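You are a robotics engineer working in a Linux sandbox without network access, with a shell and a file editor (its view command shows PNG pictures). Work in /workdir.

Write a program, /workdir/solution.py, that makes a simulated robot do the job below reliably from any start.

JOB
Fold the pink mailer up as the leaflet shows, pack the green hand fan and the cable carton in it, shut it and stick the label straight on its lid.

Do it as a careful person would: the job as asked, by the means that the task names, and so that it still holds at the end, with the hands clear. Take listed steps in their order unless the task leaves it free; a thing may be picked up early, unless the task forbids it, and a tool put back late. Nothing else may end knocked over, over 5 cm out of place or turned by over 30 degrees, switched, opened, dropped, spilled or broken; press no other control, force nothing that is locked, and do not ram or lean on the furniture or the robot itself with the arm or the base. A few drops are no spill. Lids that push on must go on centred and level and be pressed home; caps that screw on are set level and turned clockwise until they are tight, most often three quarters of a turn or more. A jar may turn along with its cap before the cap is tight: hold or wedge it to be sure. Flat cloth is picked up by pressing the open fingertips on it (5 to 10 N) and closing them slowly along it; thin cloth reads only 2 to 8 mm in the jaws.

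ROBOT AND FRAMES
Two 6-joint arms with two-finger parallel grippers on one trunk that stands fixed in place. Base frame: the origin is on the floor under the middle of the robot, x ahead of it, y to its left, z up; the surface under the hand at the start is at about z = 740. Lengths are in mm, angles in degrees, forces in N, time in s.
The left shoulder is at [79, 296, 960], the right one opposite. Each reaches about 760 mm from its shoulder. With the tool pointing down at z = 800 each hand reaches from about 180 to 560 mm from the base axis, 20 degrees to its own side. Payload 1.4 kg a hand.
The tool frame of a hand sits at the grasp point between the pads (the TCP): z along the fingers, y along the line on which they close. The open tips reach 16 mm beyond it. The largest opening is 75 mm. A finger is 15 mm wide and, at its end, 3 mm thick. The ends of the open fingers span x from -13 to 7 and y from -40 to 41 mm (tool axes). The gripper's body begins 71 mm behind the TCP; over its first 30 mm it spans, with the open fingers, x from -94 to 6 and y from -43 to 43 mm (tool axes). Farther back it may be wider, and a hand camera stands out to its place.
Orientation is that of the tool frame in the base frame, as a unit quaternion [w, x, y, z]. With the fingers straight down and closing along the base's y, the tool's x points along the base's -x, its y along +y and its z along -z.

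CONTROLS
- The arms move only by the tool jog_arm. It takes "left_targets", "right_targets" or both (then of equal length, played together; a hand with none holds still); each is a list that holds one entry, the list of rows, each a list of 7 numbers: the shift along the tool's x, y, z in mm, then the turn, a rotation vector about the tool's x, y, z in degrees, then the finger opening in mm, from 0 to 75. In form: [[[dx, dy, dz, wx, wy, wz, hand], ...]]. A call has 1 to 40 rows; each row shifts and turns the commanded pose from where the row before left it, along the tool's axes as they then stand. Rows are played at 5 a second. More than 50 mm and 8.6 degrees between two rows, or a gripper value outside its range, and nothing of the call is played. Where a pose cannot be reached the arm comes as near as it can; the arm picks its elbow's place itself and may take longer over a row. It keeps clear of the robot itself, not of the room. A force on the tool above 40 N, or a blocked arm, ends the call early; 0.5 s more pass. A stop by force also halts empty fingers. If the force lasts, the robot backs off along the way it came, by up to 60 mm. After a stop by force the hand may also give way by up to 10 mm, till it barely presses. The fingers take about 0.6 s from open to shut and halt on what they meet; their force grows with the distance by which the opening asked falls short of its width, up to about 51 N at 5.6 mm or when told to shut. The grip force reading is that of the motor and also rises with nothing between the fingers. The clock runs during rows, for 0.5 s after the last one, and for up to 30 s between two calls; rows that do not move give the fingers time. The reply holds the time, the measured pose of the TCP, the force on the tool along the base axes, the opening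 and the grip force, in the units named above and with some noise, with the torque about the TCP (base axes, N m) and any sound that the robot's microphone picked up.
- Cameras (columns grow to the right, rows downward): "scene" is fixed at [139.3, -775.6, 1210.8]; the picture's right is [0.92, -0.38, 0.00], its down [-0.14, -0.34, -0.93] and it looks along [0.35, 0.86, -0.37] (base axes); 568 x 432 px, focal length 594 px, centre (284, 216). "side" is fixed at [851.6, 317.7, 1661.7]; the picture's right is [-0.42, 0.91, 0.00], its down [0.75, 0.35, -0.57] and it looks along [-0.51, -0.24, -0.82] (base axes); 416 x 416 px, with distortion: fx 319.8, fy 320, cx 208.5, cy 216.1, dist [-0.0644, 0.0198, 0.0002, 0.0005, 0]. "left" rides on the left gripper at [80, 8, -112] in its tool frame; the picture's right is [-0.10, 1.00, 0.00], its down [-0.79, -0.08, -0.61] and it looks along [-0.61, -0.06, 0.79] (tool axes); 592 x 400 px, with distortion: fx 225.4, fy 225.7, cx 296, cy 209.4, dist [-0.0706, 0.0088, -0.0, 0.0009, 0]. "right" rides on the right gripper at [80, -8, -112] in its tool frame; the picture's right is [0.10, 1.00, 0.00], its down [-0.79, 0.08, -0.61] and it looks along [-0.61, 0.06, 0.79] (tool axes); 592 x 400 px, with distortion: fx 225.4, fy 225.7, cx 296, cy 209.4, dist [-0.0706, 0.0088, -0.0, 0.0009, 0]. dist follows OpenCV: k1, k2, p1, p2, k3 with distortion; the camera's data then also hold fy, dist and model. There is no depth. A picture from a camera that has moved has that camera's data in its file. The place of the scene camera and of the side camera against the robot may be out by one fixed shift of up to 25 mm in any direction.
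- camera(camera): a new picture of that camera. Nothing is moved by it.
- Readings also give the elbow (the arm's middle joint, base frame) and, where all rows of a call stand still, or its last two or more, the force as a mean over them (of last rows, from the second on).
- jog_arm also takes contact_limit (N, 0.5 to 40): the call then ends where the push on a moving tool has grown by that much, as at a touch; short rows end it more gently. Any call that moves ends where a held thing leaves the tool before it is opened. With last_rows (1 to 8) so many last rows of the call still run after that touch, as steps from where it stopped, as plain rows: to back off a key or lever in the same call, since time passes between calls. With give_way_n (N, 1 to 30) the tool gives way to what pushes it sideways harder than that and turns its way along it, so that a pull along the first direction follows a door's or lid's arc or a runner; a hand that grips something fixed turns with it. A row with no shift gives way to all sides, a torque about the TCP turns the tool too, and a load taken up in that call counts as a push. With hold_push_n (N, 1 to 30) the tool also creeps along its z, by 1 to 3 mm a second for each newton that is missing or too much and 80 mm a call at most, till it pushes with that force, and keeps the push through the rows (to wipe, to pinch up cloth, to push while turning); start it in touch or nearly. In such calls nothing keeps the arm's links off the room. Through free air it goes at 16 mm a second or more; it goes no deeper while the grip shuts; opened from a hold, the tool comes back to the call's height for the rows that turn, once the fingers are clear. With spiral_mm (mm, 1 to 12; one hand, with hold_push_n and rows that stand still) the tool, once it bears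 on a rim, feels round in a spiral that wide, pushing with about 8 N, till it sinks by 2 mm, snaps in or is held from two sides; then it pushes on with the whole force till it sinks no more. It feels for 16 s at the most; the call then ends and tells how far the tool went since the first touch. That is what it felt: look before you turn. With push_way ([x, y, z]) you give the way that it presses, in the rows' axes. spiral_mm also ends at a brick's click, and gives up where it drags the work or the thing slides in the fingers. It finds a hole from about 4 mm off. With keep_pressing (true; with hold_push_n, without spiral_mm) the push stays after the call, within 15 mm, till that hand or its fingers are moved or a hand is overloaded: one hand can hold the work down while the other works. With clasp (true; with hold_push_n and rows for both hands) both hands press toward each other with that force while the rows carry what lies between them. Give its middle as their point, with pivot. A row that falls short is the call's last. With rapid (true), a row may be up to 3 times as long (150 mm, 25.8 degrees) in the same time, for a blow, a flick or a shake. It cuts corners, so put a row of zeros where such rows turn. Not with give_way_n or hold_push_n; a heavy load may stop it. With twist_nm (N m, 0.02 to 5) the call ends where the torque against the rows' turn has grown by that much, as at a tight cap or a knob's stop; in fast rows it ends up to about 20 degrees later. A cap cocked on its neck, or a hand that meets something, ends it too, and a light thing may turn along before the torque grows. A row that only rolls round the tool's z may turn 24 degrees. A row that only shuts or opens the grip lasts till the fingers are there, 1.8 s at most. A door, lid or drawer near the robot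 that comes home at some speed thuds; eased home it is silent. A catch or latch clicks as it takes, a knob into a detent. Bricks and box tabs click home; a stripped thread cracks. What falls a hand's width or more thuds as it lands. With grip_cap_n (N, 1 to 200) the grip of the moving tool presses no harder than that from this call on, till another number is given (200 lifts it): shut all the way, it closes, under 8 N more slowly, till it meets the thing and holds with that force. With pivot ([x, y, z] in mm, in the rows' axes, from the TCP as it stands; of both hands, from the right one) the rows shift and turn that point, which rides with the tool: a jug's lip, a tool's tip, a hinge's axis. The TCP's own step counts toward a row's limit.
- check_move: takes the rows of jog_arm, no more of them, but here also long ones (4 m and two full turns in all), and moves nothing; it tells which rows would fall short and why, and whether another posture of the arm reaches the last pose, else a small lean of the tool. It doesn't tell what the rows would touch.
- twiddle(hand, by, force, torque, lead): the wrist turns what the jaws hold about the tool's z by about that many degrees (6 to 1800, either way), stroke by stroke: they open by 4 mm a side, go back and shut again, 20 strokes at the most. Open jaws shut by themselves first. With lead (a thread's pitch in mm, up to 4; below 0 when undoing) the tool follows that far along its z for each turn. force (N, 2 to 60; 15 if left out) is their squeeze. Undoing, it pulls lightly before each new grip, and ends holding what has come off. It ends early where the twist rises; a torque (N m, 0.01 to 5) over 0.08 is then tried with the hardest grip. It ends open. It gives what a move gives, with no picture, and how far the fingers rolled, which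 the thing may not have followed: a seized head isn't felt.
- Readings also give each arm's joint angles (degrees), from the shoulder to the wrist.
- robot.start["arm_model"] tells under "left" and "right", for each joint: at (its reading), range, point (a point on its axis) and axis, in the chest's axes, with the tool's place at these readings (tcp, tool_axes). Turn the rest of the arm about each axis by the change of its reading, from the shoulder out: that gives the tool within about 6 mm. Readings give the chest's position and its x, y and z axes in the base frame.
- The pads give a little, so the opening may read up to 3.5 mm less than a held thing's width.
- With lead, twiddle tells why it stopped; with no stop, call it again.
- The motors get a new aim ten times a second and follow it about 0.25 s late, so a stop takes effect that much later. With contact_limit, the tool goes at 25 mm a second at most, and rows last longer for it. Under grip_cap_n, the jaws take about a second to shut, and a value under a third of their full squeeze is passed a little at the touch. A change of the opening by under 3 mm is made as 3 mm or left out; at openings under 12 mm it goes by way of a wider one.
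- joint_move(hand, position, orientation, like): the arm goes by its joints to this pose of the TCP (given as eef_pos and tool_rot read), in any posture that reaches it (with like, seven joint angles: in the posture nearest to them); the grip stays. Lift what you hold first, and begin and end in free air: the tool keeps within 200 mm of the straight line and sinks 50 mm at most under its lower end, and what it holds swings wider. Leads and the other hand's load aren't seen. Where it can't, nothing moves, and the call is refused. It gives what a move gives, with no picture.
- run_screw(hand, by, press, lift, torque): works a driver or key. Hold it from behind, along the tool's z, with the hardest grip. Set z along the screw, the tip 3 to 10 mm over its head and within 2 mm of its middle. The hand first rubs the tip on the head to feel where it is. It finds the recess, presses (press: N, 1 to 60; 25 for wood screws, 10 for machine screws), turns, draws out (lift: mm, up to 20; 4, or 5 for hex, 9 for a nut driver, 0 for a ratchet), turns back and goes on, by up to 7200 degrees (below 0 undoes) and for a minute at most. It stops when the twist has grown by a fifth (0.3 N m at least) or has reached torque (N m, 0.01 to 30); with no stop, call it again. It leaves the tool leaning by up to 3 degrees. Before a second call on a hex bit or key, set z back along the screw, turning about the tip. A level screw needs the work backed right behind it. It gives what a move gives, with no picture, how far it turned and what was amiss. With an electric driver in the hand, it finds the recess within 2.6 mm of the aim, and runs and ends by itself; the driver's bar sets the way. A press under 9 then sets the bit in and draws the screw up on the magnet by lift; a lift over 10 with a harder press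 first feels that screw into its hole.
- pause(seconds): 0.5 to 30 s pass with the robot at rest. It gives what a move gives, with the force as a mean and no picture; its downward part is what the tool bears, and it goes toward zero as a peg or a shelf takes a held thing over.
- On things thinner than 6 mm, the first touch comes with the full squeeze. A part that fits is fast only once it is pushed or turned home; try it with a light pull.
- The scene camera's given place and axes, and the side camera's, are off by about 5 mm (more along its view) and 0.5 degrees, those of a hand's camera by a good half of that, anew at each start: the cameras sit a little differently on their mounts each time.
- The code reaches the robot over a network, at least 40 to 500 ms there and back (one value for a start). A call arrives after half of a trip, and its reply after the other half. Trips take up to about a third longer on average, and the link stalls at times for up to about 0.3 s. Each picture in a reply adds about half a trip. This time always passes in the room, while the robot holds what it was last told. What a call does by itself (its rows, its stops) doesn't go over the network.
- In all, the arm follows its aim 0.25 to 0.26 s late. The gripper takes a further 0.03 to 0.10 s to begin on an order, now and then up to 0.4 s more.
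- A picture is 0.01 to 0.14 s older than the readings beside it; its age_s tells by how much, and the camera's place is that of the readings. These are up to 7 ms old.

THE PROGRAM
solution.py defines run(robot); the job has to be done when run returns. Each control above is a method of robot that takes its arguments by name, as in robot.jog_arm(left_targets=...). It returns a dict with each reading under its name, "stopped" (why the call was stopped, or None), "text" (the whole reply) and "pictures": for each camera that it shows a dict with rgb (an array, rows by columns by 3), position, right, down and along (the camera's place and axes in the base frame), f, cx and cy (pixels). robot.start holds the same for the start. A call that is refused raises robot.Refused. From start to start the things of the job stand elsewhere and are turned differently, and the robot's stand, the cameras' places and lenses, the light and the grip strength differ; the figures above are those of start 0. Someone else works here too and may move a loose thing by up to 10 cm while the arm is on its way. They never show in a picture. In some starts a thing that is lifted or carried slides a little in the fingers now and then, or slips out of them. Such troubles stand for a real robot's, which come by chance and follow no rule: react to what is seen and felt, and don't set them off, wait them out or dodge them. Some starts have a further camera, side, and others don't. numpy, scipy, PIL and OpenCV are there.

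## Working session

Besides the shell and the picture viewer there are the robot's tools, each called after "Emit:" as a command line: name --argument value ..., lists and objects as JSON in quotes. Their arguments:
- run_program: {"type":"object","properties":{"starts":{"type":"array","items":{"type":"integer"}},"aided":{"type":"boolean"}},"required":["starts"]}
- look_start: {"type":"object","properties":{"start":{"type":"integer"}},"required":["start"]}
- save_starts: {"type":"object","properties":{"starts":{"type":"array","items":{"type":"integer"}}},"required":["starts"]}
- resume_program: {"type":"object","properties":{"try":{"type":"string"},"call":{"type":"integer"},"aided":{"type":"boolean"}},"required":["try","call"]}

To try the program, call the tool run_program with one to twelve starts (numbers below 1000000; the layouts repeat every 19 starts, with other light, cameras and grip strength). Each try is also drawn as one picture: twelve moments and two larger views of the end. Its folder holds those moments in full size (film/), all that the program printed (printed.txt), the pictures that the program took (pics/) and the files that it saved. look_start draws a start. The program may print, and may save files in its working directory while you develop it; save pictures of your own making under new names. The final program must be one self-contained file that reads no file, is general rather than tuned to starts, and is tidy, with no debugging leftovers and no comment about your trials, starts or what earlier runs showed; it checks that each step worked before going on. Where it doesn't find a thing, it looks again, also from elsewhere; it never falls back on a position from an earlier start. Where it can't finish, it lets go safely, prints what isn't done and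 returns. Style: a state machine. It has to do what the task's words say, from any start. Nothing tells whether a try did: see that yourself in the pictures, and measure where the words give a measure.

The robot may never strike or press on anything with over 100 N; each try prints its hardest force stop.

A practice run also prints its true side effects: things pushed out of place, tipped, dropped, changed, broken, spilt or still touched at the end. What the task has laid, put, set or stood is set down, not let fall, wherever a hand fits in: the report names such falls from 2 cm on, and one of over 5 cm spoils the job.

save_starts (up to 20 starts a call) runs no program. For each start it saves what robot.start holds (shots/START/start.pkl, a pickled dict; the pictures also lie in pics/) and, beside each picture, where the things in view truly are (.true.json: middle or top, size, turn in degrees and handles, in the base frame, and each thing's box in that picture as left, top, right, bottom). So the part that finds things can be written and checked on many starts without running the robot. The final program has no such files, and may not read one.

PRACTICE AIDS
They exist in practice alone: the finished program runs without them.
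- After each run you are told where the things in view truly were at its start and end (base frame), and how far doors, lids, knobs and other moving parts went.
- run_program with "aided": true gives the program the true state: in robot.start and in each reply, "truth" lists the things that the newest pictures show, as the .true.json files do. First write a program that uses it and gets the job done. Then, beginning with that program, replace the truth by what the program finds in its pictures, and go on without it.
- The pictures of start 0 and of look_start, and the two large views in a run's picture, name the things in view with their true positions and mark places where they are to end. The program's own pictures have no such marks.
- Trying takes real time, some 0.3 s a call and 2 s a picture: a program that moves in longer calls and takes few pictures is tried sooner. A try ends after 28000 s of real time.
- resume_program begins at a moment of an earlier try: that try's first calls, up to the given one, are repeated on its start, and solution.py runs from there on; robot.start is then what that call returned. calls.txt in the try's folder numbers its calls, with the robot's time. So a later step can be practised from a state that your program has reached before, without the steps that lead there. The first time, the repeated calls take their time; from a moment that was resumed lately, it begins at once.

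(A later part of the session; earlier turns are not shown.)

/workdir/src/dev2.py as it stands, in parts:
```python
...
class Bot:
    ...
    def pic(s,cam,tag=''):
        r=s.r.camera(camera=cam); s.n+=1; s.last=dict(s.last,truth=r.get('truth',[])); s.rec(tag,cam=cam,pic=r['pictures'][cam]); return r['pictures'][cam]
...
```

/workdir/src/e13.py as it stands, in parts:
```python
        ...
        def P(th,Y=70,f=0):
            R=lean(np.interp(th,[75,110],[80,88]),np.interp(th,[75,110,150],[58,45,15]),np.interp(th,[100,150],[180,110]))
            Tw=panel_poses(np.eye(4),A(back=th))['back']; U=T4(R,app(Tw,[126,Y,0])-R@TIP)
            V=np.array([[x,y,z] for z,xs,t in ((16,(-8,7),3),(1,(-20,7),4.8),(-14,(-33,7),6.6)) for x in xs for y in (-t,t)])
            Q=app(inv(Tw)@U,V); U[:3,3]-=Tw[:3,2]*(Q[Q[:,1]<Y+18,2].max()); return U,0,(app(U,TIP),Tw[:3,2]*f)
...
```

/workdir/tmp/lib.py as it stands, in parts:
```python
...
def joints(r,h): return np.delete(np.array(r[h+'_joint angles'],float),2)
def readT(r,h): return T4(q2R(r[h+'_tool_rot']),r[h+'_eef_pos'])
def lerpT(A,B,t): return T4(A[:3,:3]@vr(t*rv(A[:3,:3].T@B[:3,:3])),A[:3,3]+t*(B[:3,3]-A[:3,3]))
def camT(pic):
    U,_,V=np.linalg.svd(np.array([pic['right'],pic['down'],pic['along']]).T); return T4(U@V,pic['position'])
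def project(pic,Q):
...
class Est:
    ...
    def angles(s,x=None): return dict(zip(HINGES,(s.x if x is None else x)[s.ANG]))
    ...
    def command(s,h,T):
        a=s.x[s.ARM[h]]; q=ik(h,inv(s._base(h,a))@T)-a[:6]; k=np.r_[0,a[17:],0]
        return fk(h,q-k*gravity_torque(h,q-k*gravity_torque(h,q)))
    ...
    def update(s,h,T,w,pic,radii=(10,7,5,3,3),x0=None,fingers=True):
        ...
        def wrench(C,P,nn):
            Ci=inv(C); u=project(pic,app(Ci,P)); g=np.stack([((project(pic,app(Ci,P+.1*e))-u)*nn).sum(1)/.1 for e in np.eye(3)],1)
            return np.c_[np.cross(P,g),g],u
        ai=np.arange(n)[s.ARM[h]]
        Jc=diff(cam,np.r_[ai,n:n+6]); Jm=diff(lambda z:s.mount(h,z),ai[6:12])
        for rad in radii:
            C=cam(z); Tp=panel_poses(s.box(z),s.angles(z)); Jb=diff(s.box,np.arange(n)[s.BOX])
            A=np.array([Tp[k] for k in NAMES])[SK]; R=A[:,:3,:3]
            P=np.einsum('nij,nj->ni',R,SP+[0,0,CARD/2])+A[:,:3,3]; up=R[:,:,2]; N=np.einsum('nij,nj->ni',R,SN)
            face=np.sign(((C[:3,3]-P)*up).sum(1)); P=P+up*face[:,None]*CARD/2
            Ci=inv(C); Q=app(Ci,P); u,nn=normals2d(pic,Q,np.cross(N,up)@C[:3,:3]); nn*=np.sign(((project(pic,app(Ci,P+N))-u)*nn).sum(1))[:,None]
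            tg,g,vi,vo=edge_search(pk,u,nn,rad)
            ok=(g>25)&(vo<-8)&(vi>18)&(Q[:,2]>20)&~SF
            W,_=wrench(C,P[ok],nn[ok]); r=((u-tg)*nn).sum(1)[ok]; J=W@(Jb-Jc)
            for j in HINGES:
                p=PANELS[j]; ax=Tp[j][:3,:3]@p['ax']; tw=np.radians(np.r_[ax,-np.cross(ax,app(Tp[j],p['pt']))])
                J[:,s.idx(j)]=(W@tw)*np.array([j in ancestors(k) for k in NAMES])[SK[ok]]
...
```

```bash
mkdir -p /workdir/p; cd /workdir; cat > p/a_geo.py <<'E'
"""Fold a roll-end mailer, pack a fan and a carton in it, shut it and label it.

Lengths are in mm, angles in degrees, forces in N. Poses are 4 x 4 matrices. The mailer's frame
lies under the middle of its base, with X toward the lid, Y to the left and Z up.
"""
from typing import NamedTuple

import cv2
import numpy as np
from scipy.ndimage import map_coordinates
from scipy.sparse.csgraph import dijkstra
from scipy.spatial.transform import Rotation

HANDS = ('left', 'right')
SIDE = {'left': 1, 'right': -1}
OTHER = {'left': 'right', 'right': 'left'}
TABLE = 740.
EYE = np.eye(4)


class Trouble(Exception):
    """A step did not go as it should."""


# ---------------------------------------------------------------- geometry

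def sind(a):
    return np.sin(np.radians(a))


def cosd(a):
    return np.cos(np.radians(a))


def norm(v):
    return np.linalg.norm(v, axis=-1)


def unit(v):
    v = np.asarray(v, float)
    return v / (norm(v)[..., None] + 1e-12)


def wrap(a, period=360):
    return (a + period / 2) % period - period / 2


def rot(axis, deg):
    """Turn about 'x', 'y' or 'z'; an array of angles gives a stack of matrices."""
    k = 'xyz'.index(axis)
    i, j = (k + 1) % 3, (k + 2) % 3
    R = np.zeros(np.shape(deg) + (3, 3))
    R[..., k, k] = 1
    R[..., i, i] = R[..., j, j] = cosd(deg)
    R[..., j, i] = sind(deg)
    R[..., i, j] = -R[..., j, i]
    return R


def from_rotvec(v):
    return cv2.Rodrigues(np.radians(np.asarray(v, float)))[0]


def to_rotvec(R):
    return np.degrees(Rotation.from_matrix(R).as_rotvec())


def pose(R=np.eye(3), p=(0, 0, 0)):
    T = np.eye(4)
    T[:3, :3], T[:3, 3] = R, p
    return T


def shift(x=0., y=0., z=0.):
    return pose(p=(x, y, z))


def on_table(x, y, yaw, z=0.):
    return pose(rot('z', yaw), (x, y, TABLE + z))


def yaw_of(T):
    return np.degrees(np.arctan2(T[1, 0], T[0, 0]))


def inv(T):
    return pose(T[:3, :3].T, -T[:3, :3].T @ T[:3, 3])


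def apply(T, points):
    return np.asarray(points, float) @ T[:3, :3].T + T[:3, 3]


def blend(A, B, t):
    R = A[:3, :3] @ from_rotvec(t * to_rotvec(A[:3, :3].T @ B[:3, :3]))
    return pose(R, A[:3, 3] + t * (B[:3, 3] - A[:3, 3]))


def inside(outline, points):
    """Which 2D points lie in the polygon."""
    a, b = outline[None], np.roll(outline, -1, 0)[None]
    x, y = points[:, :1], points[:, 1:2]
    slope = (b[..., 0] - a[..., 0]) / (b[..., 1] - a[..., 1] + 1e-9)
    crossed = ((a[..., 1] > y) != (b[..., 1] > y)) & (x < a[..., 0] + (y - a[..., 1]) * slope)
    return crossed.sum(1) % 2 == 1


# ---------------------------------------------------------------- the arms' kinematics

JOINT_RANGE = np.array([[-148, 173], [-88, 118], [22, 175], [-88, 88], [2, 178], [-118, 118]], float)
JOINT_STIFFNESS = np.array([80, 80, 80, 10, 10, 10.])  # N m per radian
LINKS = np.array([[0, 0, 0], [20.1, 0, 0], [0, 0, 264], [-60, 0, 244.9], [0, 0, 74.4], [0, 0, 0]])
WRIST_TO_TCP = np.array([44.1, 0, 165.8])
TIP = np.array([0, 0, 16.])
DOWN = np.diag([-1., 1, -1])


def shoulder(hand):
    return np.array([60, 300 * SIDE[hand], 960.])


def chain(hand, q):
    """Origin, axis and orientation of each of the six joints; q may be a stack of postures."""
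    s = -SIDE[hand]
    R, p, joints = np.eye(3), shoulder(hand), []
    for j, (axis, sign, zero) in enumerate(zip('zyyyxz', (s, 1, 1, 1, s, s), (0, 0, 0, 0, 90, 0))):
        p = p + R @ LINKS[j]
        R = R @ rot(axis, sign * (q[..., j] - zero))
        joints.append((p, sign * R[..., 'xyz'.index(axis)], R))
    return joints


def fk(hand, q):
    p, _, R = chain(hand, q)[-1]
    return pose(R, p + R @ WRIST_TO_TCP)


def ik(hand, T):
    """Joint angles for a tool pose; one that is too far away gives an elbow angle out of range."""
    s = -SIDE[hand]
    wrist = T[:3, 3] - T[:3, :3] @ WRIST_TO_TCP - shoulder(hand)
    azimuth = np.degrees(np.arctan2(wrist[1], wrist[0]))
    M = rot('z', -azimuth) @ T[:3, :3]
    pitch = np.arctan2(M[0, 2], M[2, 2]) % (2 * np.pi)
    yaw = np.degrees(np.arcsin(np.clip(-M[1, 2], -1, 1)))
    roll = np.degrees(np.arctan2(M[1, 0], M[1, 1]))
    r = np.hypot(*wrist[:2]) - LINKS[1, 0] - LINKS[4, 2] * np.sin(pitch)
    z = wrist[2] - LINKS[4, 2] * np.cos(pitch)
    upper, fore = norm(LINKS[2]), norm(LINKS[3])
    c = (r * r + z * z - upper ** 2 - fore ** 2) / (2 * upper * fore)
    bend = np.arccos(np.clip(c, -1, 1))
    q1 = np.degrees(np.arctan2(r, z) - np.arctan2(fore * np.sin(bend), upper + fore * np.cos(bend)))
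    q2 = np.degrees(bend + np.arctan2(-LINKS[3, 0], LINKS[3, 2])) - 500 * max(c - 1, 0)
    return np.array([s * azimuth, q1, q2, np.degrees(pitch) - q1 - q2, 90 + s * yaw, s * roll])


def joint_margin(q):
    return np.minimum(q - JOINT_RANGE[:, 0], JOINT_RANGE[:, 1] - q).min(-1)


def read_pose(reply, hand):
    R = Rotation.from_quat(np.roll(reply[hand + '_tool_rot'], -1)).as_matrix()
    return pose(R, reply[hand + '_eef_pos'])


def gravity_torque(hand, q):
    """Torque of the arm's own weight about each joint, in N m."""
    joints = chain(hand, q)
    masses = np.array([0, 1.2, 1., .45, .35, .9])
    offsets = [[0, 0, 0], [0, 0, 130], [-50, 0, 120], [0, 0, 55], [0, 0, 5], [5, 0, 70]]
    centres = np.array([p + R @ o for (p, _, R), o in zip(joints, offsets)])
    torque = np.zeros(6)
    for j in range(1, 5):
        origin, axis, _ = joints[j]
        arm = masses[j:] @ (centres[j:] - origin)
        torque[j] = 9.81e-3 * (arm[0] * axis[1] - arm[1] * axis[0])
    return torque


def lean(tail, deg, camera):
    """Tool that leans by deg with its tail toward one azimuth; upright, its camera is toward the other."""
    return rot('z', tail) @ rot('y', deg) @ rot('z', camera - 180 - tail) @ DOWN


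class Way(NamedTuple):
    """A tool pose and finger opening, perhaps with a force to exert at a point."""
    pose: np.ndarray
    grip: float = 0.
    point: np.ndarray = np.zeros(3)
    force: np.ndarray = np.zeros(3)

    def moved(self, T):
        return Way(T @ self.pose, self.grip, apply(T, self.point), T[:3, :3] @ self.force)

    def backed(self, mm):
        return Way(self.pose @ shift(z=-mm), self.grip)

    def gripping(self, grip):
        return self._replace(grip=grip)

    def mirrored(self):
        M = np.diag([1., -1, 1, 1])
        return Way(M @ self.pose @ M, self.grip, self.point * [1, -1, 1], self.force * [1, -1, 1])


def way(point, R, grip=0., at=TIP, force=(0, 0, 0)):
    """The way that puts the tool's own point `at` on the given point."""
    point = np.array(point, float)
    return Way(pose(R, point - R @ np.array(at, float)), grip, point, np.array(force, float))


def pad(grip, finger):
    """End of the pad of the finger on the tool's +y (1) or -y (-1) side."""
    return np.array([0, finger * grip / 2, TIP[2]])

E
cat > p/b_mailer.py <<'E'

# ---------------------------------------------------------------- the mailer

CARD = 3.


class Panel(NamedTuple):
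    """A flat part of the blank; a positive angle folds it up about its hinge."""
    parent: str
    hinge: np.ndarray
    axis: np.ndarray
    outline: np.ndarray
    folds: tuple


def make_panels():
    panels = {}

    def add(name, parent, hinge, axis, outline, folds):
        panels[name] = Panel(parent, np.array([*hinge, CARD / 2]), np.array([*axis, 0.]),
                             np.array(outline, float), folds)

    def both(half):
        return half + [(x, -y) for x, y in half[::-1]]

    add('base', '', (0, 0), (0, 1), both([(-61.5, 113.3), (61.5, 113.3)]), (0, 1, 2, 3))
    add('front', 'base', (-61.5, 0), (0, 1),
        both([(-126, 4), (-130, 9), (-136.5, 10.7), (-136.5, 110), (-61.5, 110)]), (3, 4, 5))
    add('back', 'base', (61.5, 0), (0, -1), both([(61.5, 110), (136.5, 110)]), (0, 1, 2, 3))
    add('lid', 'back', (136.5, 0), (0, -1), both([(136.5, 102), (256.5, 102)]), (0, 1, 2, 3))
    add('tuck', 'lid', (256.5, 0), (0, -1),
        both([(256.5, 97.6), (305, 97.6), (314, 95.8), (320, 91.5), (324, 85.5), (325.8, 77)]), (11,))
    ear = [(64.3, 110), (64.3, 164), (67, 167), (118.5, 167), (132, 143), (134.5, 110)]
    wing = [(139, 102), (139.5, 112), (143, 122), (154.6, 139.3), (174.3, 156.7), (191, 168),
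            (228.5, 168), (250, 102)]
    outer = [(-63.2, 113.3), (-63.2, 188.3), (63.2, 188.3), (63.2, 113.3)]
    top = [(-59.3, 188.3), (-59.3, 195.3), (59.3, 195.3), (59.3, 188.3)]
    inner = [(-59.2, 195.3), (-56.4, 267), (-44, 267), (-42, 270), (-22, 270), (-20, 267),
             (20, 267), (22, 270), (42, 270), (44, 267), (56.4, 267), (59.2, 195.3)]
    for hand, s in SIDE.items():
        for name, parent, outline, folds in (
                ('front ear', 'front', [(-x, y) for x, y in ear], (5,)),
                ('back ear', 'back', ear, (5,)),
                ('wing', 'lid', wing, (7,)),
                ('outer', 'base', outer, (1, 3)),
                ('top', f'{hand} outer', top, (1, 3)),
                ('inner', f'{hand} top', inner, (11,))):
            add(f'{hand} {name}', parent, (0, s * outline[0][1]), (s, 0),
                [(x, s * y) for x, y in outline], folds)
    return panels


PANELS = make_panels()
HINGES = list(PANELS)[1:]
FLAT = dict.fromkeys(HINGES, 0.)


def panel_poses(base, angles):
    """Pose of every panel's flat coordinates."""
    poses = {'base': base}
    for name in HINGES:
        panel = PANELS[name]
        R = from_rotvec(panel.axis * angles[name])
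        poses[name] = poses[panel.parent] @ pose(R, panel.hinge - R @ panel.hinge)
    return poses


def lineage(name):
    """The hinges between a panel and the base."""
    return [] if name == 'base' else [name] + lineage(PANELS[name].parent)

E
cat > p/d_plan.py <<'E'

# ---------------------------------------------------------------- clearance and free paths

class Block(NamedTuple):
    """A box-shaped obstacle: the pose of its middle and half its size."""
    pose: np.ndarray
    half: np.ndarray


def block(T, low, high):
    low, high = np.array(low, float), np.array(high, float)
    return Block(T @ shift(*(low + high) / 2), (high - low) / 2)


FURNITURE = [block(EYE, (-500, -1500, 0), (1500, 1500, TABLE)),
             block(EYE, (-200, -450, 870), (150, 450, 920))]

# Balls (x, y, z, radius) that fill one finger, the tool, and the links by their joint's number.
FINGER_BALLS = np.array([(3, 1, 12, 4), (-5, 1, 11, 4), (2, 1, 3, 5), (-11, 1, 3, 5), (1, 1, -8, 6),
                         (-20, 1, -8, 6), (0, 3, -20, 8), (-15, 3, -20, 8), (-31, 3, -21, 8),
                         (-2, 6, -35, 10), (-25, 6, -35, 10), (-47, 6, -36, 10), (-6, 11, -52, 14),
                         (-31, 11, -52, 14), (-56, 11, -53, 14), (-81, 11, -58, 14)], float)
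TOOL_BALLS = np.array([(x, y, -70, 15) for x in (-82, -57, -31, -6) for y in (-33, -11, 11, 33)]
                      + [(-44, 0, z, 31) for z in (-105, -130, -155, -180)]
                      + [(x, 0, -121, 8) for x in (0, 15, 30, 45, 60)]
                      + [(87, y, -121, 18) for y in (-9, 9)], float)
LINK_BALLS = {2: np.array([(-60, 0, z, 38) for z in (40, 85, 130, 175, 215)], float),
              3: np.array([(-50, 0, 74, 34), (-80, 0, 74, 34), (0, -14, 0, 36), (0, 14, 0, 36),
                           (-42, 0, 42, 27)], float)}
NO_LOAD = np.zeros((0, 4))


def arm_balls(hand, Q, grip, load=NO_LOAD):
    """Centres (posture, ball, 3) and radii of the balls that fill an arm and what it holds."""
    joints = chain(hand, np.atleast_2d(Q))
    finger = FINGER_BALLS + [0, grip / 2, 0, 0]
    tool = np.vstack([finger, finger * [1, -1, 1, 1], TOOL_BALLS, load]) + [*WRIST_TO_TCP, 0]
    parts = {5: tool, **LINK_BALLS}
    centres = [joints[j][0][:, None] + balls[:, :3] @ joints[j][2].transpose(0, 2, 1)
               for j, balls in parts.items()]
    return np.concatenate(centres, 1), np.concatenate([balls[:, 3] for balls in parts.values()])


def mailer_blocks(base, angles):
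    blocks = []
    for name, T in panel_poses(base, angles).items():
        outline = PANELS[name].outline
        parts = [outline[[0, 2, -1]], outline[3:7]] if name.endswith('wing') else [outline]
        blocks += [block(T, (*part.min(0), 0), (*part.max(0), CARD)) for part in parts]
    return blocks


def clearances(centres, radii, blocks, other=None):
    """Distance (posture, obstacle) from the balls to each block and, last, to the other arm's balls."""
    gaps = []
    for b in blocks:
        d = np.abs((centres - b.pose[:3, 3]) @ b.pose[:3, :3]) - b.half
        gaps.append((norm(np.maximum(d, 0)) + np.minimum(d.max(-1), 0) - radii).min(-1))
    if other is not None:
        theirs = other[0][0]
        square = (centres ** 2).sum(-1)[..., None] + (theirs ** 2).sum(-1) - 2 * centres @ theirs.T
        gaps.append((np.sqrt(np.abs(square)) - radii[:, None] - other[1]).min((1, 2)))
    return np.stack(gaps, -1)


def find_path(hand, start, goal, gaps, margin=18.):
    """Postures that lead from start to goal; gaps(postures) gives their clearances."""
    def marks(Q):
        p, _, R = chain(hand, np.atleast_2d(Q))[-1]
        return np.hstack([p + R @ (WRIST_TO_TCP + v) for v in (TIP, (87, 0, -121), (-44, 0, -190))]) / 3 ** .5

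    ends = np.array([start, goal])
    end_marks, end_gaps = marks(ends), gaps(ends)

    def free(Q):
        away = norm(marks(Q)[:, None] - end_marks)
        needed = np.minimum(margin, (end_gaps - 2 + .2 * away[..., None]).min(1))
        return (gaps(Q) > needed).all(1)

    def passable(a, b):
        steps = int(max(norm(marks(a) - marks(b))[0] / 9, np.abs(a - b).max() / 3)) + 2
        return free(np.linspace(a, b, steps)).all()

    if passable(start, goal):
        return [start, goal]
    random = np.random.default_rng(0)
    nodes = []
    for end in ends:
        T = fk(hand, end)
        nodes += [ik(hand, shift(z=up) @ T @ shift(z=-back)) for up in (0, 40, 90, 160) for back in (0, 40, 90)][1:]
    for spread in (30, 60, 100):
        for _ in range(110):
            T = fk(hand, start + np.clip(random.uniform(-.3, 1.3), 0, 1) * (goal - start))
            step = random.normal((-.2, .4 * SIDE[hand], .8), .8) * spread
            nodes.append(ik(hand, shift(*step) @ T @ pose(from_rotvec(random.normal(0, spread / 8, 3)))))
    nodes = np.array(nodes)
    nodes = nodes[joint_margin(nodes) > 3]
    nodes = np.vstack([ends, nodes[free(nodes)]])
    M = marks(nodes)
    cost = 30 + norm(M[:, None] - M)
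    cost += cost ** 2 / 600
    known = set()
    for _ in range(600):
        before = dijkstra(cost, indices=1, return_predecessors=True)[1]
        if before[0] < 0:
            break
        route = [0]
        while route[-1] != 1:
            route.append(before[route[-1]])
        for i, j in zip(route, route[1:]):
            if (i, j) not in known and not passable(nodes[i], nodes[j]):
                cost[i, j] = cost[j, i] = np.inf
                break
            known.add((i, j))
        else:
            path = [0]
            while path[-1] != 1:
                later = route[route.index(path[-1]) + 1:]
                path.append(next(j for j in later[::-1] if j == later[0] or passable(nodes[path[-1]], nodes[j])))
            return list(nodes[path])
    raise Trouble(f'no free way for the {hand} arm')

E
cat > p/e_arms.py <<'E'

# ---------------------------------------------------------------- motion

class Arms:
    """Moves the hands through true poses, by way of the tracker's model of the arms' errors."""

    def __init__(self, robot, tracker):
        self.robot, self.tracker = robot, tracker
        self.reply = robot.start
        self.aim = {h: read_pose(self.reply, h) for h in HANDS}
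        self.grip = {h: float(np.clip(self.reply[h + '_width'], 0, 75)) for h in HANDS}
        self.load = dict.fromkeys(HANDS, NO_LOAD)

    def reading(self, hand):
        return read_pose(self.reply, hand)

    def where(self, hand):
        return self.tracker.true_pose(hand, self.reading(hand))

    def width(self, hand):
        return self.reply[hand + '_width']

    def balls(self, hand):
        return arm_balls(hand, ik(hand, self.where(hand)), self.grip[hand], self.load[hand])

    def aim_for(self, hand, w):
        """The command that gives the way's pose, led beyond it so that the soft joints exert its force."""
        T = self.tracker.command(hand, w.pose)
        if not w.force.any():
            return T
        q = ik(hand, T)
        point = apply(T @ inv(w.pose), w.point)
        torque = np.array([axis @ np.cross(point - origin, w.force) for origin, axis, _ in chain(hand, q)])
        return fk(hand, q + np.degrees(torque / 1000 / JOINT_STIFFNESS))

    def follow(self, ways, step=15., turn=5., **options):
        """Straight moves through the ways of one hand or both, by at most so much a row."""
        aims = {h: [(self.aim[h], 0)] + [(self.aim_for(h, w), w.grip) for w in ways[h]] for h in ways}
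        rows = {h: [] for h in ways}
        for legs in zip(*[zip(a, a[1:]) for a in aims.values()]):
            moves = [inv(A) @ B for (A, _), (B, _) in legs]
            n = int(max(max(norm(D[:3, 3]) / step, norm(to_rotvec(D[:3, :3])) / turn) for D in moves)) + 1
            for hand, ((A, _), (B, grip)) in zip(ways, legs):
                rows[hand] += [(blend(A, B, (i + 1) / n), grip) for i in range(n)]
        self.play(rows, **options)

    def travel(self, hand, w, blocks, step=40.):
        """Go to a way on a path that keeps clear of the blocks and of the other arm."""
        other = self.balls(OTHER[hand])
        widest = max(w.grip, self.grip[hand])

        def gaps(Q):
            return clearances(*arm_balls(hand, Q, widest, self.load[hand]), blocks, other)

        start, goal = ik(hand, self.tracker.true_pose(hand, self.aim[hand])), ik(hand, w.pose)
        if joint_margin(goal) < 0:
            raise Trouble(f'the {hand} arm cannot reach that far')
        path = [ik(hand, self.tracker.command(hand, fk(hand, q))) for q in find_path(hand, start, goal, gaps)]
        rows = []
        for a, b in zip(path, path[1:]):
            fine = [fk(hand, q) for q in np.linspace(a, b, 11)]
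            moves = [inv(A) @ B for A, B in zip(fine, fine[1:])]
            n = int(10 * max(max(norm(D[:3, 3]) / step, norm(to_rotvec(D[:3, :3])) * 5 / step) for D in moves)) + 1
            rows += [(fk(hand, q), w.grip) for q in [*np.linspace(a, b, n + 1)[1:], b]]
        self.play({hand: rows})

    def play(self, rows, **options):
        """Send (aim, opening) rows; raises Trouble if the robot ends them early."""
        for hand in rows:
            if min(joint_margin(ik(hand, T)) for T, _ in rows[hand]) < -2:
                raise Trouble(f'the {hand} arm cannot make that move')
        for i in range(0, max(map(len, rows.values())), 40):
            targets = {}
            for hand in rows:
                steps = []
                for T, grip in rows[hand][i:i + 40]:
                    D = inv(self.aim[hand]) @ T
                    steps.append([*map(float, D[:3, 3]), *map(float, to_rotvec(D[:3, :3])), float(grip)])
                    self.aim[hand], self.grip[hand] = T, grip
                targets[hand + '_targets'] = [steps]
            self.reply = self.robot.jog_arm(**targets, **options)
            if self.reply['stopped']:
                for hand in rows:
                    self.aim[hand] = self.reading(hand)
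                raise Trouble(f"the move was stopped: {self.reply['stopped']}")

E
grep -h -i -E "reach|short|meet" runs/*/printed.txt | cut -c1-260 | sort | uniq | head -12; grep -h "NOTE" runs/*/printed.txt | cut -c1-330 | awk '{ $2=""; print }' | sort | uniq -c | sort -rn | head -12
```

```text
  STOP None ["right hand out of reach, approached as far as the arm can: row 2 (row 2: the arm would meet the robot's body; short by 6.0 mm and 0.0 degrees)"]
  STOP None ['right hand out of reach, approached as far as the arm can: row 17 (row 17: the arm would meet the other arm; short by 4.0 mm and 0.0 degrees)']
  STOP None ['right hand out of reach, approached as far as the arm can: row 18 (row 18: the arm would meet the other arm; short by 6.0 mm and 0.0 degrees)']
dict_keys(['stopped', 'text', 'right hand would fall short', 'truth', 'pictures']) right hand would fall short: row 1, 2, 3, 4 (row 1: the arm would meet the robot's body; short by 128.0 mm and 0.0 degrees; another posture of the arm reaches the last pose)
{'stopped': None, 'text': 'every row is in reach', 'every row is in reach': '', 'truth': [{'name': 'pink mailer', 'centre': [327.0, -46.0, 741.0], 'size': [226.0, 123.0, 3.0], 'yaw': -95.0, 'tilt': 0, 'foot_top_z': [740.0, 743.0]}, {'name': 'green hand fan', '
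      6 NOTE  None ['stops so far: 1, the hardest at 40 N']
      5 NOTE  None ["left joints allow a turn about the tool's z of: [100.0, -130.0]"]
      1 NOTE  stopped in row 7 (right hand): the force on the tool passed its limit at 40 N (the readings are from after the stop); the commanded pose is now the measured one ['stops so far: 1, the hardest at 40 N', 'stopped in row 7 (right hand): the force on the tool passed its limit at 40 N (the readings are from after the stop);
      1 NOTE  None ["right joints allow a turn about the tool's z of: [30.0, -30.0]"]
      1 NOTE  None ["right joints allow a turn about the tool's z of: [170.0, -70.0]"]
      1 NOTE  None ["right joints allow a turn about the tool's z of: [0.0, 0.0]"]
      1 NOTE  None ["left joints allow a turn about the tool's z of: [70.0, -160.0]"]
      1 NOTE  None ["left joints allow a turn about the tool's z of: [100.0, -140.0]"]
```

```bash
cd /workdir; cat runs/028_start2/printed.txt | cut -c1-220; cat runs/021_start2/printed.txt | cut -c1-200; cat runs/020_start2/printed.txt | cut -c1-200;  cat src/e9.py
```

```text
#46 under l[249  92  24] e[ 3  6 -1] F[ 7  2 -2] w0 back=15 lid=-1 wingL=-0
#47 40 l[214  90 100] e[ 0  4 -8] F[-4  0  0] w0 lid=2 wingL=0 bearL=10 bearR=0 outerL=0? outerR=0 [317.0, -13.0, 742.0, -1.0, 0]
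    back~36
#48 60 l[169  88 150] e[ 3  2 -5] F[ 5  0 -2] w0 lid=5 wingL=0 bearL=10 bearR=0 outerL=0? outerR=1 [317.0, -13.0, 744.0, -1.0, 1]
    back~50
#49 90 l[ 77  79 168] e[7 2 2] F[4 2 0] w0 lid=8 wingL=0 bearL=10 bearR=0 outerL=0? outerR=0 [317.0, -13.0, 742.0, -1.0, 0]
    back~80
#50 110 l[ 24  68 151] e[7 0 4] F[-1  0  0] w0 lid=8 wingL=0 bearL=10 bearR=0 outerL=0? outerR=-0 [317.0, -13.0, 742.0, -1.0, 0]
    back~101
#51 125 l[ -6  60 126] e[ 7 -2  4] F[4 0 0] w0 lid=8 wingL=0 bearL=10 bearR=0 outerL=0? outerR=1 [317.0, -13.0, 743.0, -1.0, 1]
    back~118
#52 140 l[-35  56 100] e[ 5 -4  4] F[3 0 0] w0 lid=7 wingL=0 bearL=2 bearR=-0 outerL=0? outerR=0 [317.0, -13.0, 742.0, -1.0, 0]
    back~133
#53 155 l[-47  51  78] e[15 -9 13] F[2 0 4] w0 lid=17 wingL=0 bearL=2? bearR=-4 outerL=0? outerR=-0 [317.0, -13.0, 741.0, -1.0, 0]
    back~134
#54 170 l[-55  50  63] e[ 19 -10  33] F[-1  5 23] w0 lid=21 wingL=0 bearL=2? bearR=-12 outerL=0? outerR=-0 [317.0, -13.0, 741.0, -1.0, 0]
    back~133
#55 off l[213 200 109] e[-1  0  0] F[-5 -3 -1] w0 back=77 lid=7 wingL=0 bearL=-3 [317.0, -13.0, 741.0, -1.0, 0]
    back~73
#23 low l[107 167  18] e[1 3 2] F[0 1 1] w40 bearL=24
#24 under l[ 89 114  22] e[-1  4 -4] F[-1  0 -1] w40 bearL=35
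#25 pinch l[ 89 125  16] e[-1  0  0] F[-1 -1  0] w2 bearL=46 back=0
#27 15,45 l[ 85 124  23] e[-1  0  0] F[ 8  0 -2] w2 back=15 lid=-0 bearL=44 [318.0, -9.0, 741.0, -2.0, 0]
#28 30,45 l[ 78 124  28] e[-1  0 -1] F[ 4  0 -1] w2 back=30 lid=-0 bearL=44 [318.0, -9.0, 741.0, -2.0, 0]
#29 45,45 l[ 70 124  32] e[-1 -1 -1] F[ 3  0 -1] w2 back=44 lid=-0 bearL=44 [318.0, -9.0, 741.0, -2.0, 0]
#30 60,45 l[ 62 124  33] e[-1 -1 -1] F[2 0 0] w2 back=60 lid=-0 bearL=44 [318.0, -9.0, 741.0, -2.0, 0]
#31 70,45 l[ 57 125  33] e[-1  0  0] F[ 2 -1  1] w2 back=70 lid=-0 bearL=45 [318.0, -9.0, 741.0, -2.0, 0]
#33 50,45 l[ 67 125  33] e[-1  0  0] F[-1 -3 -4] w2 back=49 lid=-0 bearL=45 [318.0, -9.0, 741.0, -2.0, 0]
#34 35,40 l[ 76 127  28] e[-1  1 -1] F[-1 -1 -2] w2 back=34 lid=-0 bearL=40 [318.0, -9.0, 741.0, -2.0, 0]
#35 off l[ 67 171  66] e[-4  1 -4] F[-1  0 -1] w40 back=27 lid=-0 tuck=0 wingL=-0 bearL=26 [318.0, -9.0, 741.0, -2.0, 0]
#17 push l[ 98 124   6] e[ 0 43 -3] F[1 9 5] w75 [318.0, -9.0, 741.0, -2.0, 0]
#18 lift l[ 98 124  18] e[  0  44 -14] F[ 2  5 -2] w75 bearL=11 back=0
#19 lift l[ 98 119  32] e[  0  44 -11] F[0 8 1] w75 bearL=26 back=0
#20 lift l[ 98 113  42] e[ 0 42 -8] F[0 7 2] w75 bearL=38 back=0
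#21 lift l[ 98 105  51] e[ 0 39 -5] F[1 6 4] w75 bearL=50 back=0
#22 off l[ 99 226  68] e[ 1  1 -2] F[ 1  0 -1] w0 bearL=25 back=0
#23 low l[102 179   5] e[ 2 -1  0] F[0 0 1] w0 bearL=25 back=0 lid=-0 wingL=-0
#24 wedge l[115 115   4] e[-1  5  1] F[0 2 1] w0 bearL=58 back=0 lid=-0 wingL=0
#25 30 l[109 119  17] e[  0  13 -14] F[ 3  2 -3] w0 bearL=61 back=5 lid=-0 wingL=0
#26 60 l[ 93 114  43] e[ 4  8 -7] F[ 2  1 -2] w0 bearL=89 back=0 lid=-0 wingL=0
#28 dip l[115 117  10] e[-1  1 -1] F[-2  1  1] w0 bearL=64 back=0 lid=-0 wingL=0
#29 away l[ 94 217  55] e[-6 -3 -5] F[ 0 -2 -2] w0 bearL=46 back=0 lid=-0 wingL=0
#30 drag r[ -8 -55   1] e[  2 -45  31] F[ -2 -10  22] w0 [318.0, -10.0, 741.0, -2.0, 0]
#31 drag r[ -8 -59   1] e[ 2  1 31] F[-3 -1 25] w0 [318.0, -10.0, 741.0, -2.0, 0]
#32 drag r[ -9 -45   2] e[  1 -35  14] F[ 1 -6 13] w0 [319.0, -3.0, 741.0, -2.0, 0]
#33 drag r[ -9 -49   3] e[ 1 11 15] F[-1  2 11] w0 [319.0, -2.0, 741.0, -2.0, 0]
def run(robot):
    b=Bot(robot,('018',16))
    try:
        R=lean(90,10,180); at=(0,37.5,16)
        for a in (2,4,6,8,10,12,14,16,16,16,18,20,23,26,30,35,40,45,50,55):
            b.go(left=[W((98,110+57*cosd(a)-28+a/7,57*sind(a)+min(8,a)),R,75,at)],speed=8,tag='lift'); e=b.ang['bearL']
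            print(a,'%.1f'%b.last['time_s'],e,b.where('left',at)-[98,110+57*cosd(e),1.5+57*sind(e)],b.last['left_ft_force'])
            if e<3 and a>10: break
    finally: b.save()
```

```bash
cd /workdir; cat > p/c_track.py <<'E'

# ---------------------------------------------------------------- pictures

def camera_pose(pic):
    U, _, V = np.linalg.svd(np.array([pic['right'], pic['down'], pic['along']]).T)
    return pose(U @ V, pic['position'])


def project(pic, points):
    """Pixels of points given in the camera's frame."""
    z = np.maximum(points[..., 2], 1e-3)
    x, y = np.clip(points[..., 0] / z, -2.2, 2.2), np.clip(points[..., 1] / z, -2.2, 2.2)
    if 'dist' in pic:
        k1, k2, p1, p2, k3 = pic['dist']
        r2 = x * x + y * y
        f = 1 + k1 * r2 + k2 * r2 ** 2 + k3 * r2 ** 3
        x, y = x * f + 2 * p1 * x * y + p2 * (r2 + 2 * x * x), y * f + p1 * (r2 + 2 * y * y) + 2 * p2 * x * y
    return np.stack([pic['f'] * x + pic['cx'], pic.get('fy', pic['f']) * y + pic['cy']], -1)


def pinkness(rgb):
    return rgb[..., 0].astype(np.float32) - rgb[..., 1]


def edge_search(image, pixels, normals, radius):
    """Strongest fall of the image along each normal: its place, its size, the values before and after."""
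    steps = np.arange(-radius - 3, radius + 3.1, .25)
    line = pixels[:, None] + steps[None, :, None] * normals[:, None]
    values = map_coordinates(image, [line[..., 1], line[..., 0]], order=1, cval=np.nan)
    fall = np.nan_to_num(values[:, :-8] - values[:, 8:])
    best = fall[:, 8:-8].argmax(1) + 8
    rows = np.arange(len(best))
    near = best[:, None] + np.arange(-5, 6)
    weight = np.maximum(fall[rows[:, None], near] - .4 * fall[rows, best][:, None], 0) + 1e-9
    offset = (steps[4:-4][near] * weight).sum(1) / weight.sum(1)
    return pixels + offset[:, None] * normals, fall[rows, best], values[rows, best - 4], values[rows, best + 12]


def image_normals(pic, points, tangents):
    pixels = project(pic, points)
    return pixels, unit((project(pic, points + tangents) - pixels)[:, ::-1] * [1, -1])


def outline_samples():
    """Points along every panel's outline: place, outward normal, panel number, whether on a fold."""
    samples = []
    for number, (name, panel) in enumerate(PANELS.items()):
        edges = np.roll(panel.outline, -1, 0) - panel.outline
        sense = np.sign((panel.outline[:, 0] * edges[:, 1] - panel.outline[:, 1] * edges[:, 0]).sum())
        for k, (corner, edge) in enumerate(zip(panel.outline, edges)):
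            length = norm(edge)
            if length > 6 and not (name.endswith('inner') and k in (3, 7)):
                normal = [*unit([edge[1], -edge[0]]) * sense, 0]
                samples += [([*corner + t * edge, CARD / 2], normal, number, k in panel.folds)
                            for t in np.linspace(3 / length, 1 - 3 / length, max(1, int(length / 4.5)))]
    return [np.array(column) for column in zip(*samples)]


EDGE_POINTS, EDGE_NORMALS, EDGE_PANELS, EDGE_IS_FOLD = outline_samples()
FINGER_OUTLINE = np.array([[-45.1, 0, -41.2], [-10.3, 0, 10.1], [6.8, 0, 13.2], [6.8, 2.25, 13.2],
                           [7.2, 6.65, -13.7], [7.8, 23.1, -55]])


def finger_samples(width):
    """Points and tangents on the fingers' outline as the hand camera sees it."""
    points, tangents = [], []
    for s in (1, -1):
        for k, parts in ((0, np.linspace(.35, .9, 6 * (width > 20))), (2, [.5, .5]),
                         (3, np.linspace(.12, .85, 7)), (4, np.linspace(.08, .85, 12))):
            edge = FINGER_OUTLINE[k + 1] - FINGER_OUTLINE[k]
            points += [(FINGER_OUTLINE[k] + t * edge + [0, width / 2, 0]) * [1, s, 1] for t in parts]
            tangents += [unit(edge) * [s, 1, s]] * len(parts)
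    return np.array(points), np.array(tangents)


def twist(A, B):
    D = B @ inv(A)
    return np.r_[cv2.Rodrigues(D[:3, :3])[0].ravel(), D[:3, 3]]


def blank_template(yaw, step):
    image = np.zeros((int(720 / step),) * 2, np.uint8)
    for panel in PANELS.values():
        corners = (panel.outline @ rot('z', yaw)[:2, :2].T)[:, ::-1] + 360
        cv2.fillPoly(image, [np.int32(corners / step * 16)], 1, shift=4)
    return image.astype(np.float32)


def find_blank(pic, camera, step=4.):
    """x, y and yaw of the flat blank."""
    pink = pinkness(pic['rgb'])
    X, Y = np.meshgrid(np.arange(-200, 1000, step), np.arange(-700, 700, step), indexing='ij')
    points = apply(inv(camera), np.stack([X, Y, np.full_like(X, TABLE + CARD)], -1))
    pixels = project(pic, points).astype(np.float32)
    votes = cv2.remap((pink > 18).astype(np.float32) - (pink < -12), pixels[..., 0], pixels[..., 1], cv2.INTER_LINEAR)
    votes *= (np.exp(-norm(points) / 250) * (points[..., 2] > 30)).astype(np.float32)
    found = []
    for yaw in np.arange(-45, 46, 3.):
        match = cv2.matchTemplate(votes, blank_template(yaw, step), cv2.TM_CCORR)
        i = np.unravel_index(match.argmax(), match.shape)
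        found.append((match[i], X[i] + 360, Y[i] + 360, yaw))
    return np.array(max(found)[1:])


class Tracker:
    """A Kalman filter over the errors of both arms and hand cameras, the mailer's pose and its folds."""
    ARM = {'left': slice(0, 21), 'right': slice(21, 42)}
    BOX = slice(42, 48)
    FOLDS = slice(48, 48 + len(HINGES))

    def __init__(self, start):
        self.x = np.zeros(self.FOLDS.stop)
        spread = np.full(len(self.x), 1e-3)
        for part in self.ARM.values():
            self.x[part][17:] = .04, .1, .6, 1.05
            spread[part] = (1.5, 1.5, 1.5, 3, 3, 2.5,  # joint offsets
                            .25, .25, .25, 2, 2, 4,  # camera mount
                            8, 8, 4, .7, .7,  # shift and tilt of the arm's foot
                            .04, .06, .25, .3)  # sag per N m
        self.P = np.diag(spread ** 2)
        self.mounts = {h: inv(read_pose(start, h)) @ camera_pose(start['pictures'][h]) for h in HANDS}

    def index(self, hinge):
        return self.FOLDS.start + HINGES.index(hinge)

    def loosen(self, i, spread, value=None):
        self.P[i, :] = self.P[:, i] = 0
        self.P[i, i] = spread ** 2
        if value is not None:
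            self.x[i] = value

    def box(self, x=None):
        b = (self.x if x is None else x)[self.BOX]
        return on_table(*b[:4]) @ pose(from_rotvec([b[4], b[5], 0]))

    def angles(self, x=None):
        return dict(zip(HINGES, (self.x if x is None else x)[self.FOLDS]))

    @staticmethod
    def foot(hand, errors):
        R = from_rotvec([*errors[15:17], 0])
        return pose(R, shoulder(hand) - R @ shoulder(hand) + errors[12:15])

    def true_pose(self, hand, reading, x=None):
        errors = (self.x if x is None else x)[self.ARM[hand]]
        q = ik(hand, reading)
        return self.foot(hand, errors) @ fk(hand, q + errors[:6] + np.r_[0, errors[17:], 0] * gravity_torque(hand, q))

    def command(self, hand, T):
        """The reading at which the tool is truly at T."""
        errors = self.x[self.ARM[hand]]
        q = ik(hand, inv(self.foot(hand, errors)) @ T) - errors[:6]
        sag = np.r_[0, errors[17:], 0]
        return fk(hand, q - sag * gravity_torque(hand, q - sag * gravity_torque(hand, q)))

    def mount(self, hand, x=None):
        errors = (self.x if x is None else x)[self.ARM[hand]]
        return self.mounts[hand] @ pose(from_rotvec(errors[6:9]), errors[9:12])

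    def camera(self, hand, reading):
        return self.true_pose(hand, reading) @ self.mount(hand)

    def update(self, hand, reading, width, pic, radii=(10, 7, 5, 3, 3), guess=None):
        n = len(self.x)
        pink, dark = pinkness(pic['rgb']), -pic['rgb'].astype(np.float32).mean(2)
        information = np.zeros((n + 6, n + 6))
        information[:n, :n] = np.linalg.inv(self.P)
        information[n:, n:] = np.diag(np.array([.12, .12, .12, .7, .7, .5]) ** -2)
        prior = np.r_[self.x, np.zeros(6)]
        z = prior.copy()
        if guess is not None:
            z[self.BOX][:3] = guess

        def camera(z):
            T = self.true_pose(hand, reading, z)
            return pose(from_rotvec(z[n:n + 3]) @ T[:3, :3], T[:3, 3] + z[n + 3:]) @ self.mount(hand, z)

        def twists(f, indices):
            J, T = np.zeros((6, n + 6)), f(z)
            for i in indices:
                J[:, i] = twist(T, f(z + .01 * (np.arange(n + 6) == i))) / .01
            return J

        def wrenches(C, points, normals):
            pixels = project(pic, apply(inv(C), points))
            g = np.stack([((project(pic, apply(inv(C), points + .1 * e)) - pixels) * normals).sum(1) / .1
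                          for e in np.eye(3)], 1)
            return np.c_[np.cross(points, g), g]

        own = np.arange(n)[self.ARM[hand]]
        by_camera = twists(camera, np.r_[own, n:n + 6])
        by_mount = twists(lambda z: self.mount(hand, z), own[6:12])
        for radius in radii:
            C, poses = camera(z), panel_poses(self.box(z), self.angles(z))
            T = np.array(list(poses.values()))[EDGE_PANELS]
            points = np.einsum('nij,nj->ni', T[:, :3, :3], EDGE_POINTS) + T[:, :3, 3]
            outward, up = np.einsum('nij,nj->ni', T[:, :3, :3], EDGE_NORMALS), T[:, :3, 2]
            points += up * np.sign(((C[:3, 3] - points) * up).sum(1))[:, None] * CARD / 2
            seen = apply(inv(C), points)
            pixels, normals = image_normals(pic, seen, np.cross(outward, up) @ C[:3, :3])
            normals *= np.sign(((project(pic, apply(inv(C), points + outward)) - pixels) * normals).sum(1))[:, None]
            found, fall, before, after = edge_search(pink, pixels, normals, radius)
            good = (fall > 25) & (after < -8) & (before > 18) & (seen[:, 2] > 20) & ~EDGE_IS_FOLD
            W = wrenches(C, points[good], normals[good])
            error = ((pixels - found) * normals).sum(1)[good]
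            J = W @ (twists(self.box, np.arange(n)[self.BOX]) - by_camera)
            for hinge in HINGES:
                axis = poses[hinge][:3, :3] @ PANELS[hinge].axis
                turn = np.radians(np.r_[axis, np.cross(apply(poses[hinge], PANELS[hinge].hinge), axis)])
                J[:, self.index(hinge)] = W @ turn * np.array([hinge in lineage(p) for p in PANELS])[EDGE_PANELS[good]]
            sigma = np.full(len(error), max(.8, radius / 4))
            used = good.sum()

            points, tangents = finger_samples(width)
            M = self.mount(hand, z)
            pixels, normals = image_normals(pic, apply(inv(M), points), tangents @ M[:3, :3])
            found, fall, _, _ = edge_search(dark, pixels, normals, min(radius, 8))
            beyond = found + 2.5 * normals
            good = (fall > 30) & (map_coordinates(pink, beyond.T[::-1], order=1) > 18)
            error = np.r_[error, ((pixels - found) * normals).sum(1)[good]]
            J = np.r_[J, -wrenches(M, points[good], normals[good]) @ by_mount]
            sigma = np.r_[sigma, np.full(good.sum(), max(.6, radius / 4))]

            step = np.zeros(n + 6)
            for _ in range(4):
                weight = 1 / (sigma ** 2 + (error + J @ step) ** 2)
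                hessian = J.T @ (J * weight[:, None]) + information
                step = -np.linalg.solve(hessian, J.T @ (error * weight) + information @ (z - prior))
            z = z + step
        self.x, self.P = z[:n], np.linalg.inv(hessian)[:n, :n]
        return used, np.median(np.abs(error + J @ step)) if len(error) else 9.

E
cat > p/x_dev.py <<'E'

# ================================================================ development only
import pickle, glob, copy, os, traceback
np.set_printoptions(suppress=True, precision=1, linewidth=200)
SHORT = {h: (h[0].upper() + {'front ear': 'fe', 'back ear': 'be'}.get(h.split(' ', 1)[1], h.split()[-1][:3]) if ' ' in h else h) for h in HINGES}
LONG = {v: k for k, v in SHORT.items()}


def truth_of(reply):
    out = {}
    for t in reply.get('truth', []):
        n = t['name'].replace('pink mailer ', '')
        for a, b in ((' wall top', ' top'), (' lid wing', ' wing'), (' wall', ''), (' flap', ''), ('pink mailer', 'box'), ('green hand ', ''), ('cable ', '')):
            n = n.replace(a, b)
        out[n] = t
    return out


class Spy:
    def __init__(s, robot):
        s.robot, s.start, s.Refused, s.n, s.log, s.ang, s.seen, s.tbox, s.things, s.job, s.snaps = robot, robot.start, getattr(robot, 'Refused', Exception), 0, [], dict(FLAT), set(), None, {}, None, {}
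        s.note(robot.start)

    def note(s, r):
        tr = truth_of(r); s.seen = set(tr); s.things.update(tr)
        s.ang = {k: tr[k]['now'] if k in tr and 'now' in tr[k] else s.ang[k] for k in HINGES}
        if 'box' in tr: s.tbox = [*tr['box']['centre'], wrap(tr['box']['yaw'] + 90), tr['box']['tilt']]

    def __getattr__(s, name):
        def call(**kw):
            r = getattr(s.robot, name)(**kw); s.n += 1; s.note(r); j = s.job
            ex = [x for x in r['text'].split('\n') if x and not x.startswith(('left_', 'right_', 'time', 'chest', 'stops so', 'left joints', 'right joints'))]
            if ex and name != 'camera': print('  NOTE', s.n, ex)
            s.log.append(dict(n=s.n, call=name, kw=kw if name == 'camera' else None, r=r, ang=s.ang, seen=s.seen, tbox=s.tbox, x=j.tracker.x.copy(), P=j.tracker.P.astype(np.float64), arms=j.arms.reply if name == 'camera' else None))
            if name == 'camera': s.log[-1]['arms'] = {k: v for k, v in j.arms.reply.items() if k != 'pictures'}
            return r
        return call


class Dev(Job):
    def snapshot(s, tag=''):
        spy = s.robot; skip = ('robot', 'tracker', 'arms')
        plain = lambda o: {k: ({a: b for a, b in v.items() if a != 'pictures'} if k == 'reply' else v) for k, v in o.__dict__.items() if k not in skip}
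        spy.snaps[spy.n] = freeze(copy.deepcopy(dict(job=plain(s), tracker=plain(s.tracker), arms=plain(s.arms), spy={k: getattr(spy, k) for k in ('n', 'ang', 'tbox', 'things')})))
        if tag: print(f'== {tag} @{spy.n} t={s.arms.reply["time_s"]:.0f}', s.folds())

    def restore(s, run, n):
        d = thaw(pickle.load(open(glob.glob(f'/workdir/runs/{run}_*')[0] + '/snaps.pkl', 'rb'))[n])
        s.__dict__.update(d['job']); s.tracker.__dict__.update(d['tracker']); s.arms.__dict__.update(d['arms']); s.robot.__dict__.update(d['spy'])

    def folds(s, names=None):
        spy = s.robot; names = [LONG[k] for k in names.split() if k != 'box'] if names is not None else [k for k in HINGES if abs(spy.ang[k]) > 2.5]
        return ' '.join(f"{SHORT[k]}={spy.ang[k]:.0f}{'' if k in spy.seen else '?'}" for k in names) + f" box{[round(v) for v in spy.tbox] if spy.tbox else ''}"

    def show(s, hand, tag='', names=None):
        a = s.arms; B = inv(s.box); p = apply(B @ a.where(hand), TIP); e = p - apply(B @ s.tracker.true_pose(hand, a.aim[hand]), TIP); r = lambda v: np.round(v).astype(int)
        print(f"#{s.robot.n} {tag} {hand[0]}{r(p)} e{r(e)} F{r(a.reply[hand + '_ft_force'])} w{a.width(hand):.0f}", s.folds(names)); s.snapshot()

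    def look(s, hand, **kw):
        "truth-assisted"
        spy, t = s.robot, s.tracker; pic = spy.camera(camera=hand)['pictures'][hand]
        for k in HINGES: t.loosen(t.index(k), .4 if k in spy.seen else 5, spy.ang[k])
        tb = np.array(spy.tbox)[[0, 1, 3]] + s.bias; moved = np.abs(tb - t.x[42:45]) > [2.5, 2.5, 1.2]
        for k in range(3): t.loosen(42 + k, [1., 1., .4][k], tb[k] if moved.any() else None) if moved.any() else None
        t.P[42:45, 42:45] += np.diag([.5, .5, .2]) ** 2
        t.update(hand, s.arms.reading(hand), s.arms.width(hand), pic)
        for k in HINGES: t.x[t.index(k)] = spy.ang[k]


TUPLES = {c.__name__: c for c in (Way, Block)}
def freeze(o):
    if type(o).__name__ in TUPLES: return {'__t': type(o).__name__, 'v': freeze(list(o))}
    if isinstance(o, dict): return {k: freeze(v) for k, v in o.items()}
    return [freeze(v) for v in o] if isinstance(o, list) else o
def thaw(o):
    if isinstance(o, dict): return TUPLES[o['__t']](*thaw(o['v'])) if '__t' in o else {k: thaw(v) for k, v in o.items()}
    return [thaw(v) for v in o] if isinstance(o, list) else o


def run(robot):
    spy = Spy(robot); j = spy.job = Dev(spy)
    if RESUME: j.restore(*RESUME)
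    try: experiment(j)
    except Trouble as e: print('TROUBLE', spy.n, e, [f.name for f in traceback.extract_tb(e.__traceback__)][1:])
    finally:
        if not DRY: j.snapshot('end'); pickle.dump(spy.log, open('log.pkl', 'wb')); pickle.dump(spy.snaps, open('snaps.pkl', 'wb'))
DRY = False
E
```

```text
(no output)
```

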